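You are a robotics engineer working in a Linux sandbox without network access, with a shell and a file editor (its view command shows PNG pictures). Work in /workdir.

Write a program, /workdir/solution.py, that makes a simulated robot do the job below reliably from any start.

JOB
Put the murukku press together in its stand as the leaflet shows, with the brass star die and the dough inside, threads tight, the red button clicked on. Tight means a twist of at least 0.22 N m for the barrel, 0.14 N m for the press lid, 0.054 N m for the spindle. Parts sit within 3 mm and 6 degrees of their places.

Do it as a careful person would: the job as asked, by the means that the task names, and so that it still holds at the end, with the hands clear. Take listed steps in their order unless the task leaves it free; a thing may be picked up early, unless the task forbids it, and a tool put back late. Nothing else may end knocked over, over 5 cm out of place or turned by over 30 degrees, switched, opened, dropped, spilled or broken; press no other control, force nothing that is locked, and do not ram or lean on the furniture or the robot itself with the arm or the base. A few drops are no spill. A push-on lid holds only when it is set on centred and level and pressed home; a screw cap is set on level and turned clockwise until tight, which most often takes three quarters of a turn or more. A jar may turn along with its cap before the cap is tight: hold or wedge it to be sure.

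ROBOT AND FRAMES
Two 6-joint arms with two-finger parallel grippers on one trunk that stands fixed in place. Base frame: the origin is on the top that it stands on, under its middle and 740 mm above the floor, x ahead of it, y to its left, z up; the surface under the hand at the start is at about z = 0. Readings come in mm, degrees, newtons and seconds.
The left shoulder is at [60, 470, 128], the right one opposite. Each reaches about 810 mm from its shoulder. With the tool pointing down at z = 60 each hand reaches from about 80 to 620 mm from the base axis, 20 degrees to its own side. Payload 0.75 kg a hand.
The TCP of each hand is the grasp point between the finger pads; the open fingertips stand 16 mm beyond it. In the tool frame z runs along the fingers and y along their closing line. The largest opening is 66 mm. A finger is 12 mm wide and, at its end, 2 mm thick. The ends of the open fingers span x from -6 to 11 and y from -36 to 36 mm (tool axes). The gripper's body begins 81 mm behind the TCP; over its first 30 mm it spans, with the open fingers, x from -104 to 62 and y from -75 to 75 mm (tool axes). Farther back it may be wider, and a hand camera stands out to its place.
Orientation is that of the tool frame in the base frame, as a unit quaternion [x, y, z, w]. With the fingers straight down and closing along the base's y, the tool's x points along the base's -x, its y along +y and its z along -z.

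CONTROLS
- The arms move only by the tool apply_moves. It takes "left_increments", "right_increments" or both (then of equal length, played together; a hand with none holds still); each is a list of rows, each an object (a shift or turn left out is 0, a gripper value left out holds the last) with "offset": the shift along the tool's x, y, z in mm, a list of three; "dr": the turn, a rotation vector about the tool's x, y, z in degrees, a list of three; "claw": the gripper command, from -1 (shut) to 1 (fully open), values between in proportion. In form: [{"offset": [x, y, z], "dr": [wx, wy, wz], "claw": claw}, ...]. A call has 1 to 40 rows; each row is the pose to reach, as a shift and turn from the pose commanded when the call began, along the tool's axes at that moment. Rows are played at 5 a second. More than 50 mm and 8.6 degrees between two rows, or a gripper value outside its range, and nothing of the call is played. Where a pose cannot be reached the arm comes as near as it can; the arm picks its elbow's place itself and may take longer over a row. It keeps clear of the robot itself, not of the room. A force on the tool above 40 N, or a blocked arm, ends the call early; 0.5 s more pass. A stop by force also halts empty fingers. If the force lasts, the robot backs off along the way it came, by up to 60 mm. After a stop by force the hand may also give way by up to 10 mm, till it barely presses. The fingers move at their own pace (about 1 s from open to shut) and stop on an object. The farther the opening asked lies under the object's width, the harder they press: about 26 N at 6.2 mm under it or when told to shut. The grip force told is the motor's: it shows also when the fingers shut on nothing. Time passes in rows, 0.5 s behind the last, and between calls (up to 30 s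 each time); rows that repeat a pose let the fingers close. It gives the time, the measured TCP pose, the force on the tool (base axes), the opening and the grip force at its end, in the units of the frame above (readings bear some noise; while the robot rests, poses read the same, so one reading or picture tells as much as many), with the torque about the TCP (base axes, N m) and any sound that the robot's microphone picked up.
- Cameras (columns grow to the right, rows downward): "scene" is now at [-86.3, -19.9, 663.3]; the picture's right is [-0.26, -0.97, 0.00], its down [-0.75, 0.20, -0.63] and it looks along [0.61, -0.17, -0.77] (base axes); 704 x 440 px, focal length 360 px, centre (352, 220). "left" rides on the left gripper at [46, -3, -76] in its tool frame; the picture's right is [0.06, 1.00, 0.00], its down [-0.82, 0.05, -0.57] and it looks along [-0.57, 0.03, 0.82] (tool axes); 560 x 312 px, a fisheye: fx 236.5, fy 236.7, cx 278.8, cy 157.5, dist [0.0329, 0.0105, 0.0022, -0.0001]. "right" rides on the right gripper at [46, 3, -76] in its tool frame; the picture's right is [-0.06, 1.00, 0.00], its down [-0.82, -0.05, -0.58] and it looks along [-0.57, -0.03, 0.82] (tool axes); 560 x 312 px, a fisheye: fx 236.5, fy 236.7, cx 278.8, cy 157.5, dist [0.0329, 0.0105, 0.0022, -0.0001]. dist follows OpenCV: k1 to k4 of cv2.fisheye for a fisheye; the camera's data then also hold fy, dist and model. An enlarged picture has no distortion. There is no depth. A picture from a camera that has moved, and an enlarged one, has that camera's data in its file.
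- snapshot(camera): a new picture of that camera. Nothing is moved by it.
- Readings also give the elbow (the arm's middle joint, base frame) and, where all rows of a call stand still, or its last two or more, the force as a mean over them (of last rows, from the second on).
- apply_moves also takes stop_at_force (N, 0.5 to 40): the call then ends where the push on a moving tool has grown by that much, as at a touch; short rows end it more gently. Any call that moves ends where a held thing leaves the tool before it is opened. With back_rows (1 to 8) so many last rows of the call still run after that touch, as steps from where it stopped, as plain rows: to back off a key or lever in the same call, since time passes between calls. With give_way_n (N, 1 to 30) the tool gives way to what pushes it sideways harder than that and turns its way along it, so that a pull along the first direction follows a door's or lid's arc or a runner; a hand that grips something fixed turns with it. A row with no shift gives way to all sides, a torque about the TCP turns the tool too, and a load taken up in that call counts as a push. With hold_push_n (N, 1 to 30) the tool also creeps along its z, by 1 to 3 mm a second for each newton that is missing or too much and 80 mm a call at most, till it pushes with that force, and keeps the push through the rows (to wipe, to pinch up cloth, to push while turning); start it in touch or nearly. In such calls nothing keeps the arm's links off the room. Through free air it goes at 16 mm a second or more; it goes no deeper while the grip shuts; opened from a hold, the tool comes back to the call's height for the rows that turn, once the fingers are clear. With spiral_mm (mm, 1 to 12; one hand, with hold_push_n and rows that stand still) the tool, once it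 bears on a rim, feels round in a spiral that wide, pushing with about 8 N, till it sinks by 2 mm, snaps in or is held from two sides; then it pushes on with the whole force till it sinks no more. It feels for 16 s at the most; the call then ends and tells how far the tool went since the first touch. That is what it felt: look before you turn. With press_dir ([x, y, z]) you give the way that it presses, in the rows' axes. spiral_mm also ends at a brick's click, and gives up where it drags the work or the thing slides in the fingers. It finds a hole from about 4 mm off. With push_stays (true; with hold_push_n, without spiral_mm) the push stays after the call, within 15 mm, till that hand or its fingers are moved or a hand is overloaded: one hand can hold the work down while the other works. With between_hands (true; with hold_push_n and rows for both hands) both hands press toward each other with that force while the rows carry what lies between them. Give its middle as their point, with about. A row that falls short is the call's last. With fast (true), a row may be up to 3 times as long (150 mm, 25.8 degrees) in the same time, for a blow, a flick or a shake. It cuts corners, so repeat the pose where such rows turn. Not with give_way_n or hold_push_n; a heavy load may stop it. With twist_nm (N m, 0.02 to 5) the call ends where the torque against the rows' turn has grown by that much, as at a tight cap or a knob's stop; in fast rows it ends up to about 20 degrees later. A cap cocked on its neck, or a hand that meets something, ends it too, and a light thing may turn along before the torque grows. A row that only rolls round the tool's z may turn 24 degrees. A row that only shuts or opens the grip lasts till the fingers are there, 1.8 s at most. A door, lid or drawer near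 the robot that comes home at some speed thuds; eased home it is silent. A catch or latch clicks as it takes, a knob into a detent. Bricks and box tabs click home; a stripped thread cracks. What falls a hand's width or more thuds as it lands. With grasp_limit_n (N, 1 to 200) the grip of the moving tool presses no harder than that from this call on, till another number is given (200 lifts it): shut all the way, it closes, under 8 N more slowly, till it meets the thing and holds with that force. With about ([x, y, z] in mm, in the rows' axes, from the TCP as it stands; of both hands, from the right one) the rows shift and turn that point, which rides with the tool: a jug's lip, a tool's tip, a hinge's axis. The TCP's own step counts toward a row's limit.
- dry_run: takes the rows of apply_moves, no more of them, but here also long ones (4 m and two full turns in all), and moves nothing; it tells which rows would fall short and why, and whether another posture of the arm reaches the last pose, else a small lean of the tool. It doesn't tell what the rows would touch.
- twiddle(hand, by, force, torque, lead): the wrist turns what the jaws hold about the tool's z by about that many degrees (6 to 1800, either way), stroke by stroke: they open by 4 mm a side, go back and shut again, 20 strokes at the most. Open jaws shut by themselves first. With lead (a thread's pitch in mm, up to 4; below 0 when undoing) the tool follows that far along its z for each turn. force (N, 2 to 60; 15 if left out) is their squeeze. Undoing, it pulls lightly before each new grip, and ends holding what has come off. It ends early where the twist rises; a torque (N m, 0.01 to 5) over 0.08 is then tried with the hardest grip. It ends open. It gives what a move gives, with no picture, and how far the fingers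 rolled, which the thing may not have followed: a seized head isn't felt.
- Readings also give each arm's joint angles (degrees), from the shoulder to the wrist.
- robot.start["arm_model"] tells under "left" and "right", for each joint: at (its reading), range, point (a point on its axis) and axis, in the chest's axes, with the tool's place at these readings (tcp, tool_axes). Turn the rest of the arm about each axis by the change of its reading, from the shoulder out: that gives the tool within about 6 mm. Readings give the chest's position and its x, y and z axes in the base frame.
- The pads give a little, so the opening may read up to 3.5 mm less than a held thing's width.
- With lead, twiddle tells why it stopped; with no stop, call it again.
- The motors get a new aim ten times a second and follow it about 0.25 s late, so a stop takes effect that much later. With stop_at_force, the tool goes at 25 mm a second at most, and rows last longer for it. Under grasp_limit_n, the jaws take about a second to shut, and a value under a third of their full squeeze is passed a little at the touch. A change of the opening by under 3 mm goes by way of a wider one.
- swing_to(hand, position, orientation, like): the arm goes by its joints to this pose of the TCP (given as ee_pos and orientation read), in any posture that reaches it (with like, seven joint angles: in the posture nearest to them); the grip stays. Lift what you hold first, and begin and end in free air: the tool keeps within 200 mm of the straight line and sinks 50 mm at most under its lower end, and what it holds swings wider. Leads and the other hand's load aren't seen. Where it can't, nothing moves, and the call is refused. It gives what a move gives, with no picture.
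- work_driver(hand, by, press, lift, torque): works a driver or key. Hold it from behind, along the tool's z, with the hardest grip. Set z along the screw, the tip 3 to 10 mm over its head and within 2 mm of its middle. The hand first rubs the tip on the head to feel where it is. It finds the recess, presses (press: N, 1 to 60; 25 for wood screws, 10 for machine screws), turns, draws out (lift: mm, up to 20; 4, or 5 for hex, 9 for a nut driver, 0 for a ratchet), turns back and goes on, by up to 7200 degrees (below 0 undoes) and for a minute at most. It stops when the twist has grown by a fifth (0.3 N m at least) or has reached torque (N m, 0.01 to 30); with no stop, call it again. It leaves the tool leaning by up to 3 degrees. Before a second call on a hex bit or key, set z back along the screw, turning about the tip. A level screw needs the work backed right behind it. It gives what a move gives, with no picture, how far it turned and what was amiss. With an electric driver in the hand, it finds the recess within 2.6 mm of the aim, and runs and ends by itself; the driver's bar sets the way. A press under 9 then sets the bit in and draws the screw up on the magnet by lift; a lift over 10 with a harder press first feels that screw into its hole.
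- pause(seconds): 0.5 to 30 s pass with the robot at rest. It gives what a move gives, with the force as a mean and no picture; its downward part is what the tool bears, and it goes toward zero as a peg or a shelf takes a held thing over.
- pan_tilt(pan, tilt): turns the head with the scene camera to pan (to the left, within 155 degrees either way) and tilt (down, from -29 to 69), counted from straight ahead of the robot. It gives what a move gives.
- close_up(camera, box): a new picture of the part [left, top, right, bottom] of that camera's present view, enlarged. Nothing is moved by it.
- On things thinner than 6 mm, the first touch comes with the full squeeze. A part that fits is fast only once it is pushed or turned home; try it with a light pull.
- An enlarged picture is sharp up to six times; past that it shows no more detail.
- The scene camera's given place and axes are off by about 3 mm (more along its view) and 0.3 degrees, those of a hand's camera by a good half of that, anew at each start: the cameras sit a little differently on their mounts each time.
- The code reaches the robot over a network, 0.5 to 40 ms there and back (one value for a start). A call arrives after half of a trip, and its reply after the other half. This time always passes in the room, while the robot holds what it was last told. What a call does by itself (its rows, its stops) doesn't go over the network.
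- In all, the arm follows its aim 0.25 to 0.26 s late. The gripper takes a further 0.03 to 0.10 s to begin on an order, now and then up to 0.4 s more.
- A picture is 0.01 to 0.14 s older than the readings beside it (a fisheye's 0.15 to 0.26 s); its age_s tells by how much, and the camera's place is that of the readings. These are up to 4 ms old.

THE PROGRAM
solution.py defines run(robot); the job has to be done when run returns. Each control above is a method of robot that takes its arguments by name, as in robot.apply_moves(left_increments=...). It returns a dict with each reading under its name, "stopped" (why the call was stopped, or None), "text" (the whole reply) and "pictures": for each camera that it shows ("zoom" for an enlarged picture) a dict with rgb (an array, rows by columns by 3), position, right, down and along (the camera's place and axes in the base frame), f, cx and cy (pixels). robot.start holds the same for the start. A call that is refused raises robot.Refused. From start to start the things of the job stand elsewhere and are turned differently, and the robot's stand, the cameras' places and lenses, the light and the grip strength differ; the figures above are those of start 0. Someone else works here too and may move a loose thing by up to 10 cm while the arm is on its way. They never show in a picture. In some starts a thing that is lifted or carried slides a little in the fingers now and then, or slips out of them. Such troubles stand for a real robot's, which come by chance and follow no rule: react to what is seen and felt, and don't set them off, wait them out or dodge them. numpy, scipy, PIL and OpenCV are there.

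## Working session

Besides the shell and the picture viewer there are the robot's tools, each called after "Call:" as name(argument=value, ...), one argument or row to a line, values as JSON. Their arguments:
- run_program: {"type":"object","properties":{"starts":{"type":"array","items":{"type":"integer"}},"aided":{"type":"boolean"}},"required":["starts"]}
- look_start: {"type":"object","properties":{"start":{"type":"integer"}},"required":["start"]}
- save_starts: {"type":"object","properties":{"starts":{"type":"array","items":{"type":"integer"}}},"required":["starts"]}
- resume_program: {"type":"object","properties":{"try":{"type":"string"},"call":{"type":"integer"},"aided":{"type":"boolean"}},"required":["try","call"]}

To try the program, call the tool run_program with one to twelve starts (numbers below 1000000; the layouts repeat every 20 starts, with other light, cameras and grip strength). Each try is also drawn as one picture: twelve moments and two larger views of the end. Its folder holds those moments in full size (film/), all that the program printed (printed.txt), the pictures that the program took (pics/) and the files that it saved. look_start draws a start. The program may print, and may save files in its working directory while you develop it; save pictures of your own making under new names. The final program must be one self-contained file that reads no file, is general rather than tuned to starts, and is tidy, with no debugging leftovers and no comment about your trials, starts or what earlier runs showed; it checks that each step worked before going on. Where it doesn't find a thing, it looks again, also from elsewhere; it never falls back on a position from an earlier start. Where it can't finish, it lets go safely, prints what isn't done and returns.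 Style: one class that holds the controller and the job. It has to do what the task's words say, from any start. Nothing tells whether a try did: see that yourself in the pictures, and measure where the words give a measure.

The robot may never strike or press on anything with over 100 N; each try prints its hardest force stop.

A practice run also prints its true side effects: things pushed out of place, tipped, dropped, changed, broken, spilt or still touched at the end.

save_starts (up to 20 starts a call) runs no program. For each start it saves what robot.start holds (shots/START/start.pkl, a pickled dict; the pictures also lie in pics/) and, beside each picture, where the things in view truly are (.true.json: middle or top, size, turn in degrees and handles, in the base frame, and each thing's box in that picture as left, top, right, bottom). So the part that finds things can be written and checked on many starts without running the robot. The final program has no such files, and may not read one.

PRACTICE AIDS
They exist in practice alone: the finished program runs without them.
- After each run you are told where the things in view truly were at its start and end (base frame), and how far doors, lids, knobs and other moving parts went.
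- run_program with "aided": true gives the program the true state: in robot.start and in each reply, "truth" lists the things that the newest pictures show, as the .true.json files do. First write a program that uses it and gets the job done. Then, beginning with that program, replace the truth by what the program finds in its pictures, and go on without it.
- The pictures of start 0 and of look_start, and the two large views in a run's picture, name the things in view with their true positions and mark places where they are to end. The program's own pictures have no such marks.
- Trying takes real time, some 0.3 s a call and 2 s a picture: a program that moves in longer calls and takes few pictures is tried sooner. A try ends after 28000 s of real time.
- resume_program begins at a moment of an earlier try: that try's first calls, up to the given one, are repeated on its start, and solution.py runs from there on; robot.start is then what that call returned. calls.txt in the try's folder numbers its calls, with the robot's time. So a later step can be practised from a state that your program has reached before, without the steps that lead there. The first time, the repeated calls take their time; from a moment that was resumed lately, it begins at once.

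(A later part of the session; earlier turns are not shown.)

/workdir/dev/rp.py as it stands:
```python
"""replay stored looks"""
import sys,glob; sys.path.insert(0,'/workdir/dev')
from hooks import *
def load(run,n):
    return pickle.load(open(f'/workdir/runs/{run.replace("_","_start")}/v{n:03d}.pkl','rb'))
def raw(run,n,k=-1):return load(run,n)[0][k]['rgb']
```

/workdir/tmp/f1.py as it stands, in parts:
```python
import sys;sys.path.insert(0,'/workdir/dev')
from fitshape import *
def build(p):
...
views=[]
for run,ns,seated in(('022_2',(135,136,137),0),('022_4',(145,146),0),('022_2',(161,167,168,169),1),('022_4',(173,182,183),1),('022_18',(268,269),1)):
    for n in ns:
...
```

View /workdir/tmp/a.png

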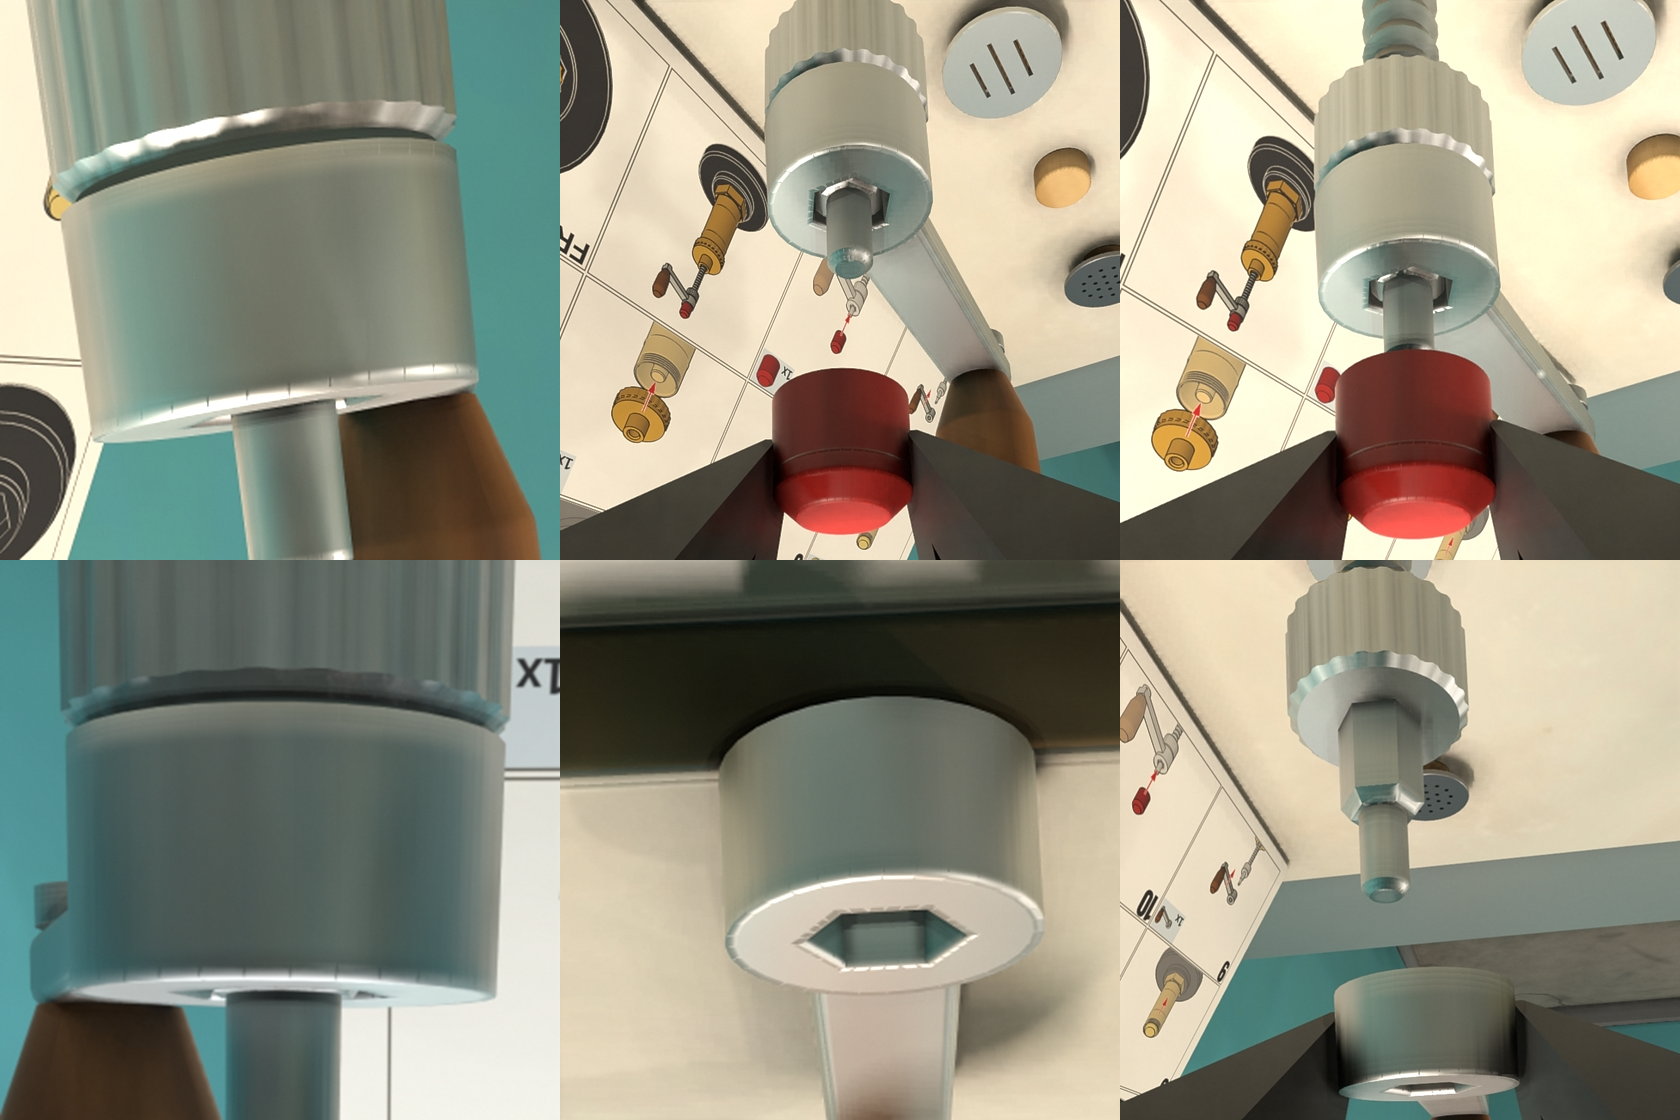

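```bash
cd /workdir; sed -i 's/^from fitshape import \*/from fitshape import *\nfrom hooks import _fit/' tmp/f1.py; time python3 tmp/f1.py
```

```text
Traceback (most recent call last):
  File "/workdir/tmp/f1.py", line 19, in <module>
    par=descend(views,build,par,dict(cr=.1,c0=.3,c1=.2,cr2=.2,hf=.15,h1=.2,hf2=.3,pr=.05,p1=.3,p2=.3,u0=.2,u1=.2,aw=.3,a0=.4,a1=.4,sf=.3))
  File "/workdir/dev/fitshape.py", line 18, in descend
    total(par);best=total(par);print('start',best)
    ~~~~~^^^^^
  File "/workdir/dev/fitshape.py", line 16, in total
    B={n:(S[n],c) for n,c in chains.items()};_fit([pic],[cam],B,screens,(1,.6,.4,.4));t+=cost(pic,cam,B,screens)
                                                                                         ~~~~^^^^^^^^^^^^^^^^^^^
  File "/workdir/dev/fitshape.py", line 10, in cost
    return np.concatenate(tot).mean()
           ~~~~~~~~~~~~~~^^^^^
ValueError: need at least one array to concatenate

real	0m7.655s
user	0m7.552s
sys	0m0.173s
```

```bash
cd /workdir; sed -i 's/    return np.concatenate(tot).mean()/    return np.concatenate(tot).mean() if tot else .3/' dev/fitshape.py; grep -E "^v(14[2-6]|18[2-3]) " runs/022_start4/looks.txt | cut -c1-120; grep -E "^v2(6[0-9]|7[0-2]) " runs/022_start18/looks.txt | cut -c1-120;  sed -i "s/(145,146)/(146,147)/" tmp/f1.py; time python3 tmp/f1.py
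```

```text
v142 c536 l crank dH [-3.5 -0.6  1.6] 0.4d crank:0.84/666 rest 0.82 [212.2 66.4 14.6] tilt 1.1,-2.2 yaw -58 T[235.0, 39.
v143 c538 l crank dH [-0.8  0.1  0.6] 0.1d crank:0.97/426 rest 0.65 [212.2 66.4 14.6] tilt 1.1,-2.2 yaw -58 T[235.0, 39.
v144 c540 l crank dH [-1.5  0.3 -0.1] 0.1d crank:0.97/400 rest 0.88 [212.2 66.4 14.6] tilt 1.1,-2.2 yaw -58 T[235.0, 39.
v145 c545 l spindle dH [-0.1  0.7 -0.2] 0.3d spindle:0.89/469 crank:0.73/658 rest 0.89 held [393.4 81.8 260.5] tilt 2.9,
v146 c548 l spindle dH [-0.2 -0.3 -0.2] 0.3d spindle:0.95/347 crank:0.95/338 rest 0.98 held [392.9 80.2 240.9] tilt 0.1,
v182 c686 r spindle dH [-0.3 -1.2  0.8] 0.2d spindle:0.70/271 button:1.00/218 rest 0.59 held [387.4 81.3 252.9] tilt 0.3
v183 c691 r spindle dH [ 0.3  0.3 -1.4] 0.5d spindle:0.97/209 button:1.00/160 rest 0.80 held [393.9 81.0 240.5] tilt -0.
v260 c909 l spindle dH [ 0.1 -0.3 -0.5] 0.1d spindle:0.99/177 crank:0.97/334 rest 0.98 held [397.3 78.0 230.8] tilt 0.5,
v261 c915 l spindle dH [ 0.4  0.2 -0.7] 0.2d spindle:0.97/198 crank:0.96/322 rest 0.93 held [396.9 79.4 228.5] tilt 0.2,
v262 c918 l spindle dH [ 0.2 -0.   0.3] 0.1d spindle:0.95/219 crank:0.95/282 rest 0.38 held [396.5 79.6 216.5] tilt 0.1,
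v263 c922 l spindle dH [-0.2  0.   0.1] 0.1d spindle:0.96/219 crank:0.96/278 rest 0.40 held [396.8 79.4 216.2] tilt 0.0,
v264 c927 l crank dH [0.5 1.1 1. ] 0.4d crank:0.92/402 rest 0.88 [398.4 78.0 213.7] tilt -3.0,3.5 yaw 151 T[365.0, 96.0]
v265 c930 l button dH [-1.1 -0.5  0.2] 0.3d button:0.96/299 rest 0.88 [424.0 -41.3 12.2] tilt 2.1,-0.1 yaw 6 T[424.0, -4
v266 c932 l button dH [-0.7 -0.  -0.5] 0.2d button:1.00/238 rest 0.00 [424.0 -41.3 12.2] tilt 2.1,-0.1 yaw 6 T[424.0, -4
v267 c934 l button dH [-0.9  0.   0.3] 0.3d button:1.00/232 rest 0.00 [424.0 -41.3 12.2] tilt 2.1,-0.1 yaw 6 T[424.0, -4
v268 c936 l button dH [ 0.3  0.  -0.6] 0.2d button:1.00/233 rest 0.00 [424.0 -41.3 12.2] tilt 2.1,-0.1 yaw 6 T[424.0, -4
v269 c941 l spindle dH [ 1.3  2.3 -0.1] 0.4d spindle:0.88/211 button:0.99/218 rest 0.92 held [398.9 85.3 266.6] tilt -0.
v270 c945 l spindle dH [ 0.6 -0.2 -1.8] 0.1d spindle:1.00/158 button:1.00/163 rest 0.91 held [397.3 78.8 240.3] tilt -0.
v271 c948 l spindle dH [-0.6  0.2  0.3] 0.2d spindle:0.95/106 button:1.00/163 rest 0.96 held [395.9 79.6 227.5] tilt 0.0
v272 c954 l button dH [1.3 0.3 0.9] 0.2d button:0.99/297 rest 0.87 [396.4 79.2 227.8] tilt 0.8,-0.4 yaw -40 T[395.0, 79.
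start 0.14618097365123825
0 0.1234 {'cr': 11.1, 'c0': 60.9, 'c1': 71, 'cr2': 10.0, 'hf': 9.15, 'h1': 82.6, 'hf2': 7, 'pr': 3, 'p1': 93, 'p2': 94, 'u0': 0.1, 'u1': 11.9, 'ax': 70, 'aw': 6, 'a0': 4, 'a1': 8, 'sf': 9.9}
1 0.1214 {'cr': 11.1, 'c0': 60.9, 'c1': 71, 'cr2': 10.0, 'hf': 9.0, 'h1': 82.4, 'hf2': 7, 'pr': 3, 'p1': 93, 'p2': 94, 'u0': 0.1, 'u1': 11.9, 'ax': 70, 'aw': 6, 'a0': 4, 'a1': 8, 'sf': 9.9}
real	4m12.160s
user	3m57.129s
sys	0m2.080s
```

View /workdir/tmp/a.png

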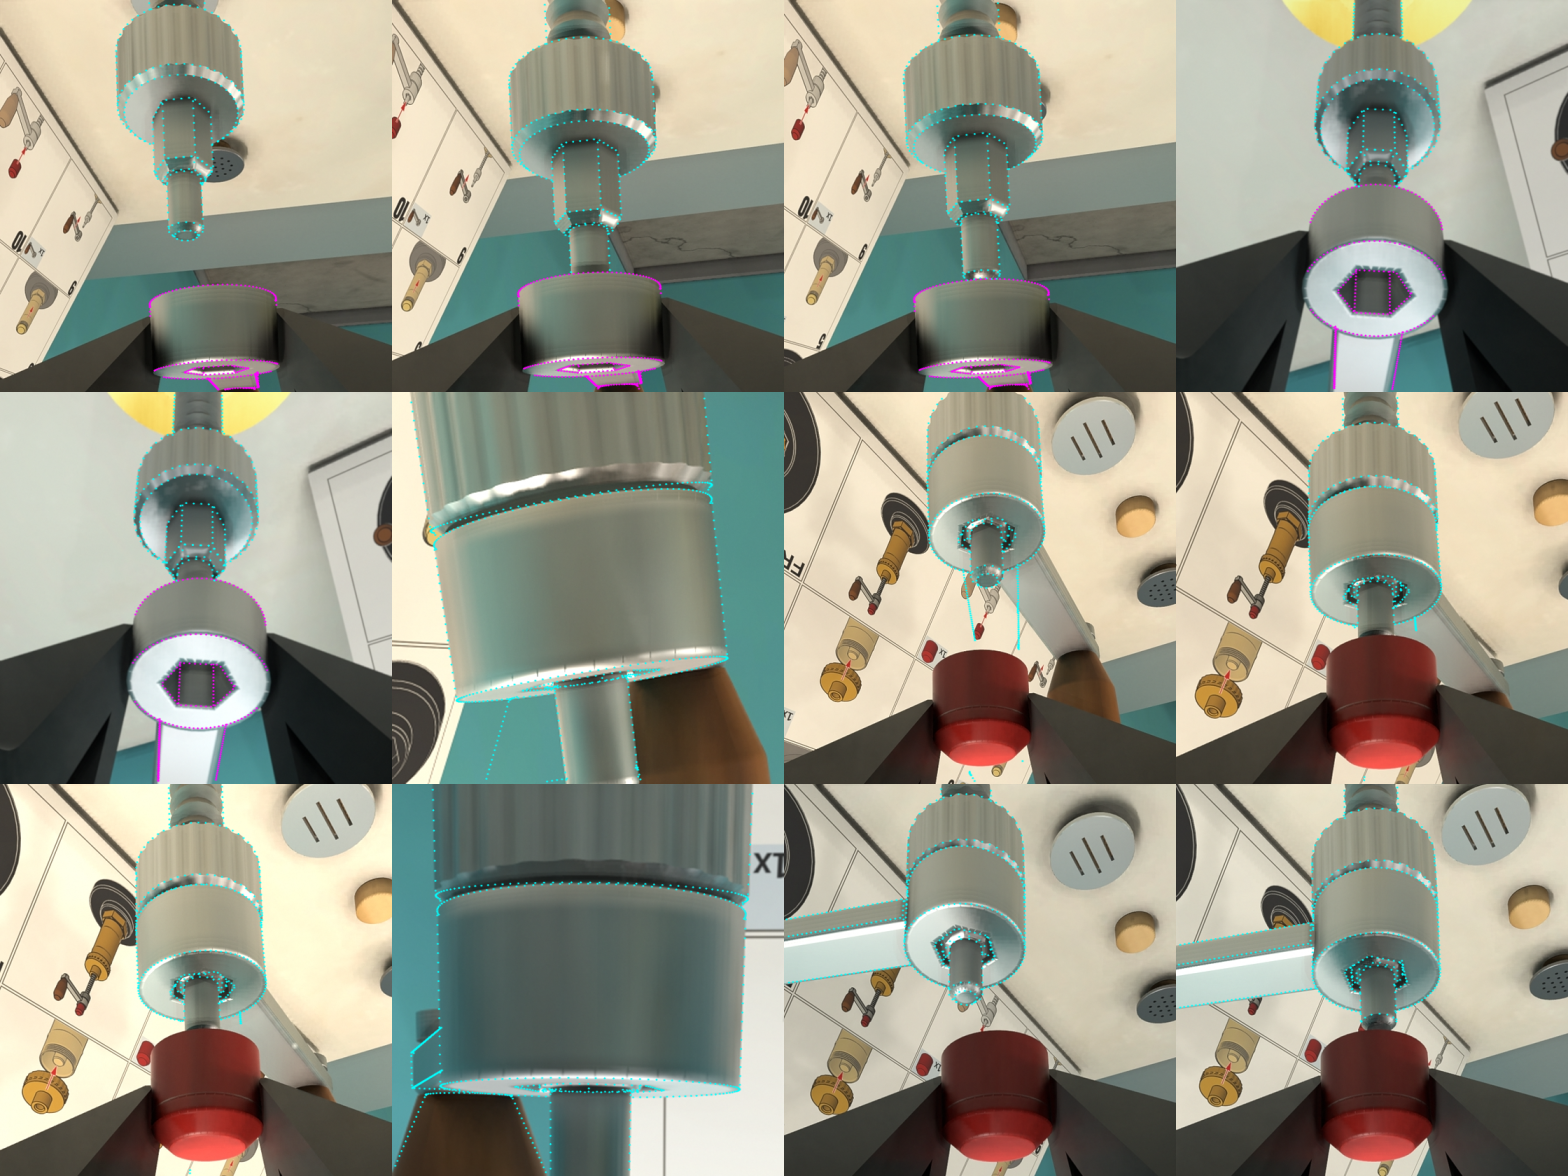

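```bash
cd /workdir; for s in 0 16 18; do echo "== $s"; awk '/FLATS/,/END/' runs/022_start$s/log.txt | grep -v "^the " | cut -c1-170 | head -48; done
```

```text
== 0
c494 t810 v127 FLATS {'flats': (np.float64(0.4857142857142857), 105)} 24.6 T[395.0, 30.0] z[143.0, 237.0] y-57 t0
c494 t810 v127 PLAN crank RELAY 6.42 right [ 89.  47.  64. -42.  97. 125.] pitch 50
c502 t838 v129 TROUBLE Trouble('the right arm was stopped in row 4 (right hand): the force on the tool passed its limit at 42 N (the readings are from after the stop); th
c502 t838 v129 recover [(None, 65.3), (None, 44.1)]
c504 t840 v129 PLAN crank RELAY 6.42 right [ 88.  46.  67. -43.  95. 125.] pitch 50
c513 t855 v132 took F[0.4, 0.5, -5.5] Mz0.02 w20.4 [202.9 -278.8 59.8] tilt -50.9,-25.8 yaw 128 stops so far: 1, the hardest at 42 N crank:T[173.0, -264.0] z[31.0, 74.0] 
c520 t876 v134   bear 2 F[-2.2, -4.3, 12.1] Mz-0.03 w20.6 [251.0 37.0 13.5] tilt -1.3,0.3 yaw -120 stops so far: 1, the hardest at 42 N
c521 t878 v134   bear 0 F[-2.7, -3.1, 11.2] Mz0.04 w20.6 [251.1 37.0 13.5] tilt -1.3,0.3 yaw -120 stops so far: 1, the hardest at 42 N
c525 t880 v135 PLAN crank direct 3.04 left [55. 29. 44. -7. 88. 19.] pitch 20
c542 t913 v141 took F[0.0, 0.6, -5.4] Mz0.01 w21.6 [251.5 42.7 49.1] tilt -2.0,-3.9 yaw -121 stops so far: 1, the hardest at 42 N crank:T[236.0, 10.0] z[43.0, 91.0] y-121
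c552 t926 v144 fed F[6.0, -10.3, 5.8] Mz-0.09 w21.6 [392.8 32.2 233.2] tilt 0.5,-0.4 yaw -36 stops so far: 1, the hardest at 42 N crank:T[422.0, 9.0] z[228.0, 280.0] y-36
c563 t936 v146   bear 3 F[-1.7, 2.0, 7.5] Mz0.0 w21.6 [394.5 31.4 228.0] tilt -0.9,0.7 yaw -35 stops so far: 1, the hardest at 42 N
c570 t943 v149   bear 3 F[-2.8, 4.8, 3.4] Mz-0.13 w18.7 [394.2 32.9 222.9] tilt -0.6,0.2 yaw -36 stops so far: 1, the hardest at 42 N
c587 t959 v152   bear 3 F[-2.6, 2.1, 9.0] Mz-0.09 w18.7 [393.0 31.0 227.4] tilt -0.6,0.6 yaw -29 stops so far: 1, the hardest at 42 N
c596 t968 v155   bear 3 F[-2.4, 0.0, 10.2] Mz0.08 w18.7 [393.9 30.7 226.9] tilt -0.3,0.7 yaw -43 stops so far: 1, the hardest at 42 N
c611 t980 v158   bear 3 F[-1.6, 2.5, 5.7] Mz-0.1 w18.7 [395.8 32.1 224.7] tilt 0.0,0.8 yaw -35 stops so far: 1, the hardest at 42 N
c624 t992 v161   bear 3 F[-4.1, 2.1, 6.1] Mz0.14 w18.7 [395.5 31.8 226.4] tilt -1.0,-0.0 yaw -22 stops so far: 1, the hardest at 42 N
c638 t1009 v164   bear 3 F[0.1, 0.6, 7.7] Mz-0.04 w18.7 [395.9 31.9 228.7] tilt -1.3,1.2 yaw -49 stops so far: 1, the hardest at 42 N
c653 t1026 v167   bear 3 F[-3.4, 1.5, 6.8] Mz0.09 w18.7 [394.3 32.2 227.2] tilt -1.0,0.4 yaw -15 stops so far: 1, the hardest at 42 N
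c670 t1045 v170   bear 3 F[-1.8, 4.2, 12.1] Mz-0.02 w18.7 [397.9 33.6 230.0] tilt -0.5,1.0 yaw -56 stops so far: 1, the hardest at 42 N
c687 t1067 v173   bear 3 F[-1.1, -4.9, 11.7] Mz-0.08 w18.7 [387.7 36.7 207.5] tilt 0.1,-2.2 yaw -7 stops so far: 1, the hardest at 42 N
c689 t1069 v174   bear 4 F[-0.1, -3.9, 12.4] Mz-0.1 w18.7 [383.5 35.9 212.3] tilt -1.2,-3.7 yaw -7 stops so far: 1, the hardest at 42 N
c690 t1070 v174   bear 6 F[-0.3, -5.1, 15.7] Mz-0.09 w18.7 [383.8 37.8 212.0] tilt -2.0,-4.1 yaw -7 stops so far: 1, the hardest at 42 N
c691 t1071 v174   bear 8 F[0.3, -5.3, 18.0] Mz-0.07 w18.7 [384.3 39.5 211.5] tilt -2.9,-4.9 yaw -7 stops so far: 1, the hardest at 42 N
c693 t1074 v175   bear 0 F[0.9, -7.3, 10.3] Mz-0.12 w19.2 [382.1 38.8 214.1] tilt -5.4,-3.6 yaw -5 stops so far: 1, the hardest at 42 N
c700 t1079 v177 CHECK crank None T[424.0, 10.0] z[207.0, 265.0] y-34 t7
c700 t1079 v177 TROUBLE Trouble('the crank does not sit right') ['fit:1539', 'check:1532']
c700 t1079 v177 recover [(None, 34.1), (None, 65.8)]
c711 t1091 v178 survey cpu 263 stand [393.8 32.9 12.0] tilt -0.0,-0.0 yaw 29 T[396.0, 30.0] z[12.0, 40.0] y-90 t0 | crank NONE | button [293. -65.  12.]
c716 t1104 v180 PLAN crank RELAY 5.57 right [ 82.  41.  66. -25.  90. -54.] pitch 30
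c721 t1124 v181 look_round crank None T[424.0, 10.0] z[207.0, 265.0] y-34 t7
c721 t1124 v181 TROUBLE Trouble('the crank is not where it was') ['fit:1539', 'put_in:1380', 'take:1288']
c721 t1124 v181 recover [(None, 65.9), (None, 45.1)]
c732 t1137 v182 survey cpu 282 stand [393.8 32.9 12.0] tilt -0.0,-0.0 yaw 29 T[396.0, 30.0] z[12.0, 40.0] y-90 t0 | crank NONE | button [293. -65.  12.]
c748 t1171 v189 TROUBLE Trouble('the crank is not in sight') ['fit:1537', 'search:876']
c748 t1171 v189 recover [(None, 65.9), (None, 66.1)]
c759 t1182 v190 survey cpu 296 stand [393.8 32.9 12.0] tilt -0.0,-0.0 yaw 29 T[396.0, 30.0] z[12.0, 40.0] y-90 t0 | crank NONE | button [293. -65.  12.]
c775 t1218 v197 TROUBLE Trouble('the crank is not in sight') ['fit:1537', 'search:876']
c775 t1218 v197 recover [(None, 65.9), (None, 66.1)]
c786 t1229 v198 survey cpu 310 stand [393.8 32.9 12.0] tilt -0.0,-0.0 yaw 29 T[396.0, 30.0] z[12.0, 40.0] y-90 t0 | crank NONE | button [293. -65.  12.]
c802 t1264 v205 TROUBLE Trouble('the crank is not in sight') ['fit:1537', 'search:876']
Not done: crank, button
c802 t1264 v205 END cpu 318
== 16
c431 t728 v117 FLATS {'flats': (np.float64(0.9285714285714286), 126)} 5.0 T[345.0, 30.0] z[143.0, 237.0] y-55 t0
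c431 t728 v117 PLAN crank direct 3.24 right [59. 26. 52.  3. 72. -6.] pitch 30
c445 t754 v122 took F[-0.2, -1.0, -5.7] Mz-0.01 w21.7 [362.3 -263.3 45.9] tilt 1.5,-0.5 yaw -88  crank:T[357.0, -300.0] z[45.0, 92.0] y-88 t0
c460 t773 v126 fed F[7.8, 13.4, 4.2] Mz0.06 w21.7 [351.0 33.2 233.7] tilt -0.3,-0.2 yaw -115  crank:T[332.0, -5.0] z[237.0, 285.0] y-116 t1
c471 t784 v128   bear 3 F[0.6, 2.4, 14.1] Mz0.05 w18.7 [348.8 34.5 227.4] tilt -0.7,-0.9 yaw -115 
c474 t792 v129 TROUBLE Trouble('the right arm was stopped in row 9 (right hand): the force on the tool passed its limit at 42 N (the readings are from after the stop); th
c474 t792 v129 recover [(None, 65.9), ('crank', 19.2)]
c477 t800 v130 recover [(None, 65.9), ('crank', 18.3)]
c484 t808 v132   bear 2 F[1.3, 10.9, -0.7] Mz-0.15 w18.6 [170.5 -9.6 44.3] tilt 2.1,-2.5 yaw 11 stops so far: 1, the hardest at 42 N
c485 t809 v132   bear 0 F[1.0, 10.1, -1.2] Mz-0.1 w18.6 [174.7 -8.0 56.8] tilt 3.2,-3.3 yaw 17 stops so far: 1, the hardest at 42 N
c489 t811 v133 recover [(None, 65.9), (None, 33.3)]
c500 t824 v134 survey cpu 204 stand [349.5 33.4 12.0] tilt -0.0,-0.0 yaw 31 T[345.0, 30.0] z[12.0, 40.0] y-90 t0 | crank [170.7 -24.7 21.8] tilt 38.2,-42.7 yaw 40 | butto
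c500 t824 v134 PLAN crank RELAY 6.19 right [ 91.  48.  62. -46.  92. 119.] pitch 50
c509 t846 v138 TROUBLE Trouble('the crank is not where it was') ['fit:1539', 'put_in:1380', 'take:1293', 'look:1030']
c509 t846 v138 recover [(None, 65.9), (None, 44.7)]
c520 t857 v139 survey cpu 217 stand [349.5 33.4 12.0] tilt -0.0,-0.0 yaw 31 T[345.0, 30.0] z[12.0, 40.0] y-90 t0 | crank [170.7 -24.7 21.9] tilt 38.2,-42.7 yaw 40 | butto
c520 t857 v139 PLAN crank RELAY 6.18 right [ 91.  48.  62. -46.  92. 119.] pitch 50
c537 t886 v146 took F[-0.4, -1.1, -5.6] Mz-0.01 w20.0 [168.0 -29.1 54.8] tilt 38.2,-42.6 yaw 40 stops so far: 1, the hardest at 42 N crank:T[202.0, -25.0] z[39.0, 69.0] y
c543 t900 v148   bear 2 F[-1.7, -1.7, 8.3] Mz-0.1 w19.9 [174.2 -33.9 15.3] tilt -0.8,-0.2 yaw 60 stops so far: 1, the hardest at 42 N
c544 t901 v148   bear 0 F[-2.9, -8.9, 8.2] Mz0.01 w19.9 [174.4 -33.8 15.3] tilt -0.9,-0.1 yaw 60 stops so far: 1, the hardest at 42 N
c548 t904 v149 PLAN crank direct 1.98 left [57. 20. 58. -1. 82.  2.] pitch 20
c567 t940 v156 took F[-0.2, 1.1, -4.9] Mz-0.02 w21.7 [173.5 -29.3 42.0] tilt -1.8,-1.4 yaw 61 stops so far: 1, the hardest at 42 N crank:T[186.0, -3.0] z[40.0, 88.0] y59 
c610 t977 v166 fed F[7.3, -11.5, 3.5] Mz0.05 w21.7 [350.9 34.5 232.0] tilt 0.2,-0.0 yaw 125 stops so far: 1, the hardest at 42 N crank:T[346.0, 66.0] z[224.0, 273.0] y126
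c623 t988 v168   bear 3 F[-5.8, 9.0, -5.1] Mz-0.07 w21.7 [354.6 34.0 216.4] tilt 0.1,-0.9 yaw 126 stops so far: 1, the hardest at 42 N
c625 t990 v169   bear 4 F[-1.9, 2.7, -1.2] Mz-0.08 w21.7 [353.7 31.4 208.1] tilt 0.5,-1.3 yaw 126 stops so far: 1, the hardest at 42 N
c626 t991 v169   bear 6 F[-4.1, 4.4, -1.3] Mz-0.08 w21.7 [355.6 32.0 191.9] tilt 1.6,-3.2 yaw 126 stops so far: 1, the hardest at 42 N
c627 t992 v169   bear 8 F[-4.0, 5.0, -1.8] Mz-0.08 w21.7 [357.2 32.7 169.2] tilt 3.3,-5.6 yaw 126 stops so far: 1, the hardest at 42 N
c629 t994 v170   bear 0 F[-7.5, 9.3, -5.0] Mz0.06 w21.7 [360.6 34.8 171.0] tilt 2.7,-5.9 yaw 126 stops so far: 1, the hardest at 42 N
c636 t1001 v172 CHECK crank None T[307.0, 177.0] z[9.0, 37.0] y-33 t87
c636 t1001 v172 TROUBLE Trouble('the crank does not sit right') ['fit:1539', 'check:1532']
c636 t1001 v172 recover [(None, 36.6), (None, 65.9)]
c648 t1015 v173 survey cpu 257 stand [349.5 33.4 12.0] tilt -0.0,-0.0 yaw 31 T[345.0, 30.0] z[12.0, 40.0] y-90 t0 | crank [297.1 217.8 18.0] tilt -30.6,-48.3 yaw -34 | bu
c648 t1015 v173 PLAN crank RELAY 8.02 left [ 92.  45.  69. -41.  97. 129.] pitch 50
c665 t1042 v180 took F[-0.9, 1.2, -5.4] Mz0.05 w19.3 [292.5 220.6 55.9] tilt -30.7,-48.3 yaw -35 stops so far: 1, the hardest at 42 N crank:T[306.0, 180.0] z[39.0, 70.0] 
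c666 t1045 v180 TROUBLE Trouble('the left arm was stopped in row 10 (left hand): the held thing left the tool; the commanded pose is now the measured one') ['fit:1539', '
Not done: crank, button
c666 t1045 v180 END cpu 266
== 18
c411 t712 v107 FLATS {'flats': (np.float64(0.9921875), 128)} 29.5 T[395.0, 80.0] z[143.0, 237.0] y-90 t0
c411 t712 v107 PLAN crank RELAY 1.20 right [ 71.  29.  83.   2.  58. -10.] pitch 10
c422 t747 v110 took F[-0.7, -0.3, -5.3] Mz0.05 w19.5 [394.1 -314.6 49.3] tilt -1.3,0.0 yaw -168  crank:T[359.0, -320.0] z[48.0, 96.0] y-168 t1
c428 t759 v112   bear 2 F[-0.8, -2.0, 15.7] Mz0.03 w19.5 [253.2 66.0 13.5] tilt -0.3,0.0 yaw -120 
c429 t760 v112   bear 0 F[-0.8, -2.6, 12.2] Mz0.02 w19.5 [253.2 66.1 13.5] tilt -0.3,0.0 yaw -120 
c433 t763 v113 PLAN crank direct 2.15 left [52. 19. 60. -7. 82. 21.] pitch 20
c449 t792 v119 took F[-1.2, -0.4, -4.9] Mz-0.06 w21.8 [253.3 71.6 46.3] tilt -1.6,-2.3 yaw -120  crank:T[236.0, 42.0] z[42.0, 90.0] y-120 t1
c528 t870 v153 fed F[6.5, -6.6, 7.0] Mz-0.05 w21.8 [396.8 78.6 241.2] tilt -0.7,1.1 yaw -31  crank:T[425.0, 62.0] z[236.0, 291.0] y-31 t5
c528 t870 v153 TROUBLE Trouble('the crank does not go into the spindle') ['fit:1539', 'put_in:1391', 'feed:1339']
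c528 t870 v153 recover [('crank', 21.8), (None, 66.2)]
c535 t883 v155   bear 2 F[-1.4, 2.5, 9.4] Mz0.01 w21.8 [226.4 67.2 15.3] tilt -0.2,0.5 yaw -70 
c536 t884 v155   bear 0 F[-1.4, 3.0, 6.7] Mz0.03 w21.8 [226.4 67.2 15.3] tilt -0.2,0.5 yaw -70 
c540 t887 v156 PLAN crank direct 1.78 left [52. 19. 60. -7. 82. 21.] pitch 20
c549 t897 v159 took F[-0.3, 0.0, -4.7] Mz0.01 w21.7 [224.6 68.6 49.6] tilt 0.8,-2.9 yaw -70  crank:T[237.0, 38.0] z[47.0, 95.0] y-69 t0
c567 t915 v166 fed F[4.5, -9.3, 4.0] Mz0.07 w21.7 [395.6 78.7 234.1] tilt -0.2,0.0 yaw -31  crank:T[424.0, 61.0] z[230.0, 283.0] y-31 t5
c580 t927 v168   bear 3 F[-3.5, 2.5, 11.2] Mz-0.02 w21.7 [395.3 78.1 229.5] tilt -0.8,0.7 yaw -31 
c585 t932 v170   bear 3 F[-1.0, -0.8, 12.5] Mz-0.01 w21.7 [397.0 79.0 229.2] tilt -1.1,0.8 yaw -31 
c591 t938 v172   bear 3 F[-1.2, 0.6, 10.2] Mz-0.1 w21.7 [397.2 80.2 229.0] tilt -0.9,0.8 yaw -23 
c605 t951 v175   bear 3 F[-0.4, 1.9, 13.7] Mz0.01 w21.6 [398.3 76.9 228.7] tilt -0.8,0.9 yaw -38 
c610 t957 v177   bear 3 F[-0.3, 4.5, 12.0] Mz-0.08 w21.6 [397.3 79.7 228.3] tilt -1.1,0.5 yaw -31 
c623 t969 v180   bear 3 F[-1.3, 0.7, 9.7] Mz0.09 w21.6 [399.4 77.4 229.6] tilt -1.4,0.7 yaw -17 
c633 t981 v183   bear 3 F[-4.0, 4.6, 5.9] Mz0.05 w21.6 [398.6 77.9 226.4] tilt -0.5,0.6 yaw -44 
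c650 t1000 v186   bear 3 F[-1.1, -0.8, 6.4] Mz-0.03 w21.6 [396.1 79.3 224.1] tilt -0.0,0.6 yaw -9 
c662 t1016 v189   bear 3 F[0.7, -1.1, 3.2] Mz0.03 w19.7 [396.9 79.0 224.1] tilt -0.5,0.6 yaw -51 
c677 t1034 v192   bear 3 F[-1.0, 0.2, 6.6] Mz0.06 w19.7 [398.9 78.7 227.4] tilt -0.9,0.3 yaw -3 
c683 t1043 v194   bear 3 F[0.0, 0.3, 7.6] Mz-0.06 w19.6 [399.0 78.3 227.2] tilt -0.5,0.8 yaw -31 
c692 t1052 v196   bear 3 F[-1.5, 1.0, 6.6] Mz-0.03 w19.6 [399.0 78.1 225.4] tilt -1.7,-0.0 yaw -24 
c704 t1065 v199   bear 3 F[-5.1, 4.1, 4.8] Mz0.07 w19.5 [400.5 77.8 225.6] tilt 0.6,0.7 yaw -37 
c715 t1076 v202   bear 3 F[-3.2, 4.7, 5.0] Mz-0.09 w19.4 [400.1 78.6 227.8] tilt -0.9,0.4 yaw -30 
c716 t1076 v203 TROUBLE Trouble('the crank does not go onto the hexagon') ['fit:1539', 'put_in:1395', 'seat_crank:1442']
c716 t1076 v203 recover [('crank', 19.4), (None, 66.2)]
c723 t1092 v205   bear 2 F[1.2, 3.6, 10.4] Mz-0.29 w19.5 [206.1 38.6 14.1] tilt -0.7,0.2 yaw 0 
c724 t1094 v205   bear 0 F[0.0, 4.0, 11.0] Mz-0.27 w19.5 [206.1 38.6 14.2] tilt -0.7,0.2 yaw 0 
c728 t1096 v206 PLAN crank direct 2.32 left [52. 19. 60. -7. 82. 21.] pitch 20
c739 t1113 v210 took F[-0.7, -1.0, -4.7] Mz0.04 w21.6 [209.1 39.9 53.5] tilt 3.1,2.9 yaw 12  crank:T[246.0, 49.0] z[46.0, 93.0] y19 t0
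c861 t1235 v248 fed F[-1.3, 0.4, 5.7] Mz0.01 w18.7 [397.1 78.4 238.2] tilt -0.4,0.7 yaw -30  crank:T[435.0, 57.0] z[234.0, 284.0] y-20 t2
c861 t1235 v248 TROUBLE Trouble('the crank does not go into the spindle') ['fit:1539', 'put_in:1391', 'feed:1339']
c861 t1235 v248 recover [('crank', 18.7), (None, 66.2)]
c869 t1257 v250   bear 2 F[-2.8, -3.0, 12.1] Mz0.03 w18.7 [211.8 11.5 16.8] tilt -0.8,0.6 yaw 49 
c870 t1258 v250   bear 0 F[-3.1, -2.4, 10.5] Mz0.07 w18.7 [211.8 11.5 16.8] tilt -0.9,0.6 yaw 49 
c874 t1261 v251 PLAN crank direct 2.16 left [52. 19. 60. -7. 82. 21.] pitch 20
c879 t1273 v252 look_round crank [314.1 117.2 11.8] tilt -0.0,0.0 yaw -136 T[249.0, 47.0] z[12.0, 59.0] y56 t0
c879 t1273 v252 TROUBLE Trouble('the crank is not where it was') ['fit:1539', 'put_in:1380', 'take:1288']
c879 t1273 v252 recover [(None, 43.6), (None, 66.2)]
c881 t1279 v252 PLAN crank RELAY 1.20 left [72. 23. 93. -0. 54.  2.] pitch 10
c885 t1296 v253 look_round crank [230.4 21.6 11.7] tilt -0.0,0.0 yaw 54 T[249.0, 47.0] z[12.0, 59.0] y56 t0
c885 t1296 v253 TROUBLE Trouble('the crank is not where it was') ['fit:1539', 'put_in:1380', 'take:1288']
c885 t1296 v253 recover [(None, 44.7), (None, 66.2)]
```

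```bash
cd /workdir; awk '/^v11[0-9] |^v12[0-4] /' runs/022_start18/looks.txt | cut -c1-200;  echo; awk '/^v14[5-9] |^v15[0-9] /' runs/022_start4/looks.txt | cut -c1-200
```

```text
v110 c420 r crank dH [-0.1  0.4 -0.5] 0.1d crank:0.98/452 rest 0.00 [395.9 -314.7 13.0] tilt -1.2,0.1 yaw -168 T[361.0, -320.0] z[12.0, 59.0] y-168 t0
v111 c424 r None dH [-0.2 -0.1  2.9] 0.2d crank:0.82/105 rest 0.95 held [256.2 64.3 35.2] tilt -0.9,0.6 yaw -120 T[240.0, 38.0] z[31.0, 81.0] y-120 t2
v112 c426 r None dH [-0.4 -0.4 -0.1] 0.2d crank:0.71/103 rest 0.87 held [253.0 65.9 14.2] tilt -0.4,-0.4 yaw -120 T[237.0, 39.0] z[12.0, 59.0] y-120 t0
v113 c433 r crank dH [-1.   0.2 -0.2] 0.2d crank:0.89/641 rest 0.97 [253.1 67.9 11.9] tilt -0.7,-0.6 yaw -120 T[238.0, 40.0] z[12.0, 59.0] y-120 t0
v114 c437 l crank dH [-1.3 -0.   1.8] 0.3d crank:0.92/659 rest 0.90 [255.3 69.1 16.2] tilt -1.8,-2.2 yaw -120 T[238.0, 40.0] z[12.0, 59.0] y-120 t0
v115 c439 l crank dH [-0.6 -0.4  0.9] 0.1d crank:0.99/428 rest 0.00 [255.3 69.1 16.2] tilt -1.8,-2.2 yaw -120 T[238.0, 40.0] z[12.0, 59.0] y-120 t0
v116 c441 l crank dH [-0.5 -0.1  0.3] 0.1d crank:0.98/410 rest 0.00 [255.3 69.1 16.2] tilt -1.8,-2.2 yaw -120 T[238.0, 40.0] z[12.0, 59.0] y-120 t0
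v117 c443 l crank dH [-0.2 -0.1  0.1] 0.1d crank:0.98/407 rest 0.00 [255.3 69.1 16.2] tilt -1.8,-2.2 yaw -120 T[238.0, 40.0] z[12.0, 59.0] y-120 t0
v118 c445 l crank dH [-0.1 -0.1 -0.1] 0.1d crank:0.99/403 rest 0.00 [255.3 69.1 16.2] tilt -1.8,-2.2 yaw -120 T[238.0, 40.0] z[12.0, 59.0] y-120 t0
v119 c447 l crank dH [ 0.5 -0.   0.1] 0.1d crank:0.98/405 rest 0.00 [255.3 69.1 16.2] tilt -1.8,-2.2 yaw -120 T[238.0, 40.0] z[12.0, 59.0] y-120 t0
v120 c452 l spindle dH [0.4 1.7 0.6] 0.6d spindle:0.94/468 crank:0.77/574 rest 0.88 held [397.2 81.1 261.0] tilt 1.6,0.3 yaw -29 T[426.0, 65.0] z[257.0, 306.0] y-29 t2
v121 c458 l spindle dH [ 0.2  0.3 -0.1] 0.2d spindle:0.97/355 crank:0.93/294 rest 0.87 held [396.0 80.5 239.9] tilt 1.0,-0.8 yaw -30 T[424.0, 64.0] z[236.0, 287.0] y-30 t3
v122 c460 l spindle dH [-0.2  0.3  0.1] 0.1d spindle:0.98/355 crank:0.93/294 rest 0.99 held [395.7 79.6 239.9] tilt -0.1,0.7 yaw -30 T[423.0, 63.0] z[236.0, 289.0] y-31 t5
v123 c462 l spindle dH [-0.4  0.3  0.1] 0.1d spindle:0.98/361 crank:0.94/291 rest 0.98 held [395.8 79.6 240.4] tilt 0.3,0.3 yaw -30 T[424.0, 63.0] z[236.0, 289.0] y-31 t4
v124 c464 l spindle dH [ 0.3 -0.1  0.1] 0.1d spindle:0.97/357 crank:0.93/289 rest 0.93 held [396.5 78.8 241.0] tilt -0.8,0.9 yaw -30 T[424.0, 62.0] z[236.0, 291.0] y-31 t5

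v145 c545 l spindle dH [-0.1  0.7 -0.2] 0.3d spindle:0.89/469 crank:0.73/658 rest 0.89 held [393.4 81.8 260.5] tilt 2.9,-0.1 yaw -33 T[425.0, 62.0] z[256.0, 307.0] y-34 t2
v146 c548 l spindle dH [-0.2 -0.3 -0.2] 0.3d spindle:0.95/347 crank:0.95/338 rest 0.98 held [392.9 80.2 240.9] tilt 0.1,0.1 yaw -33 T[423.0, 62.0] z[236.0, 291.0] y-34 t5
v147 c550 l spindle dH [-0.3  0.5  0.1] 0.2d spindle:0.95/346 crank:0.92/339 rest 0.92 held [393.0 81.3 240.9] tilt -1.0,1.0 yaw -32 T[423.0, 62.0] z[236.0, 292.0] y-34 t6
v148 c553 l spindle dH [ 0.1  0.3 -0.3] 0.3d spindle:0.96/349 crank:0.94/339 rest 0.96 held [392.2 81.4 238.9] tilt 0.5,-0.1 yaw -34 T[422.0, 61.0] z[235.0, 288.0] y-35 t4
v149 c555 l spindle dH [-1.2  1.   0.1] 0.1d spindle:0.94/326 crank:0.94/338 rest 0.98 held [391.8 79.8 233.8] tilt -0.4,0.3 yaw -33 T[423.0, 60.0] z[230.0, 284.0] y-34 t5
v150 c562 l spindle dH [-1.3  0.6 -0.4] 0.3d spindle:0.95/329 crank:0.94/337 rest 0.98 held [392.1 79.7 230.7] tilt -0.2,0.2 yaw -33 T[425.0, 59.0] z[227.0, 281.0] y-34 t4
v151 c567 l spindle dH [-0.4 -0.8 -0.1] 0.1d spindle:0.95/334 crank:0.92/341 rest 0.99 held [392.3 80.1 230.2] tilt 2.1,-1.4 yaw -34 T[426.0, 59.0] z[227.0, 275.0] y-34 t1
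v152 c570 l spindle dH [-0.5  0.4 -0. ] 0.2d spindle:0.93/348 crank:0.90/346 rest 0.98 held [392.3 79.8 229.8] tilt 2.8,-1.4 yaw -34 T[426.0, 59.0] z[226.0, 274.0] y-34 t1
v153 c573 l spindle dH [-0.8 -0.4 -0.7] 0.3d spindle:0.91/365 crank:0.89/335 rest 0.00 held [392.2 80.6 229.5] tilt 1.2,-1.1 yaw -34 T[425.0, 61.0] z[227.0, 275.0] y-34 t1
v154 c576 l spindle dH [0.  0.6 0.1] 0.1d spindle:0.92/371 crank:0.89/351 rest 0.95 held [392.4 80.5 229.4] tilt 1.8,-1.1 yaw -34 T[425.0, 60.0] z[225.0, 274.0] y-34 t1
v155 c579 l spindle dH [-0.2  0.  -0.2] 0.1d spindle:0.92/374 crank:0.88/343 rest 0.68 held [392.8 81.1 229.4] tilt 1.2,-0.7 yaw -26 T[427.0, 65.0] z[226.0, 274.0] y-26 t0
v156 c582 l spindle dH [-0.4 -0.1 -0.1] 0.1d spindle:0.90/383 crank:0.88/351 rest 0.86 held [392.9 81.2 229.2] tilt 1.8,-0.2 yaw -27 T[427.0, 65.0] z[225.0, 274.0] y-27 t1
v157 c589 l spindle dH [-0.6  0.8 -0.6] 0.1d spindle:0.91/397 crank:0.87/342 rest 0.95 held [392.6 83.4 229.2] tilt 2.2,-1.5 yaw -41 T[422.0, 60.0] z[224.0, 274.0] y-41 t2
v158 c595 l spindle dH [-0.4  0.3 -0.2] 0.2d spindle:0.88/395 crank:0.87/326 rest 0.99 held [392.9 81.6 229.1] tilt -0.0,-0.0 yaw -40 T[422.0, 59.0] z[227.0, 275.0] y-40 t1
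v159 c598 l spindle dH [-2.   1.2 -0.4] 0.1d spindle:0.97/407 crank:0.76/241 rest 0.99 held [385.9 85.9 228.4] tilt 11.9,-9.2 yaw -45 T[422.0, 51.0] z[211.0, 274.0] y-50 t11
```

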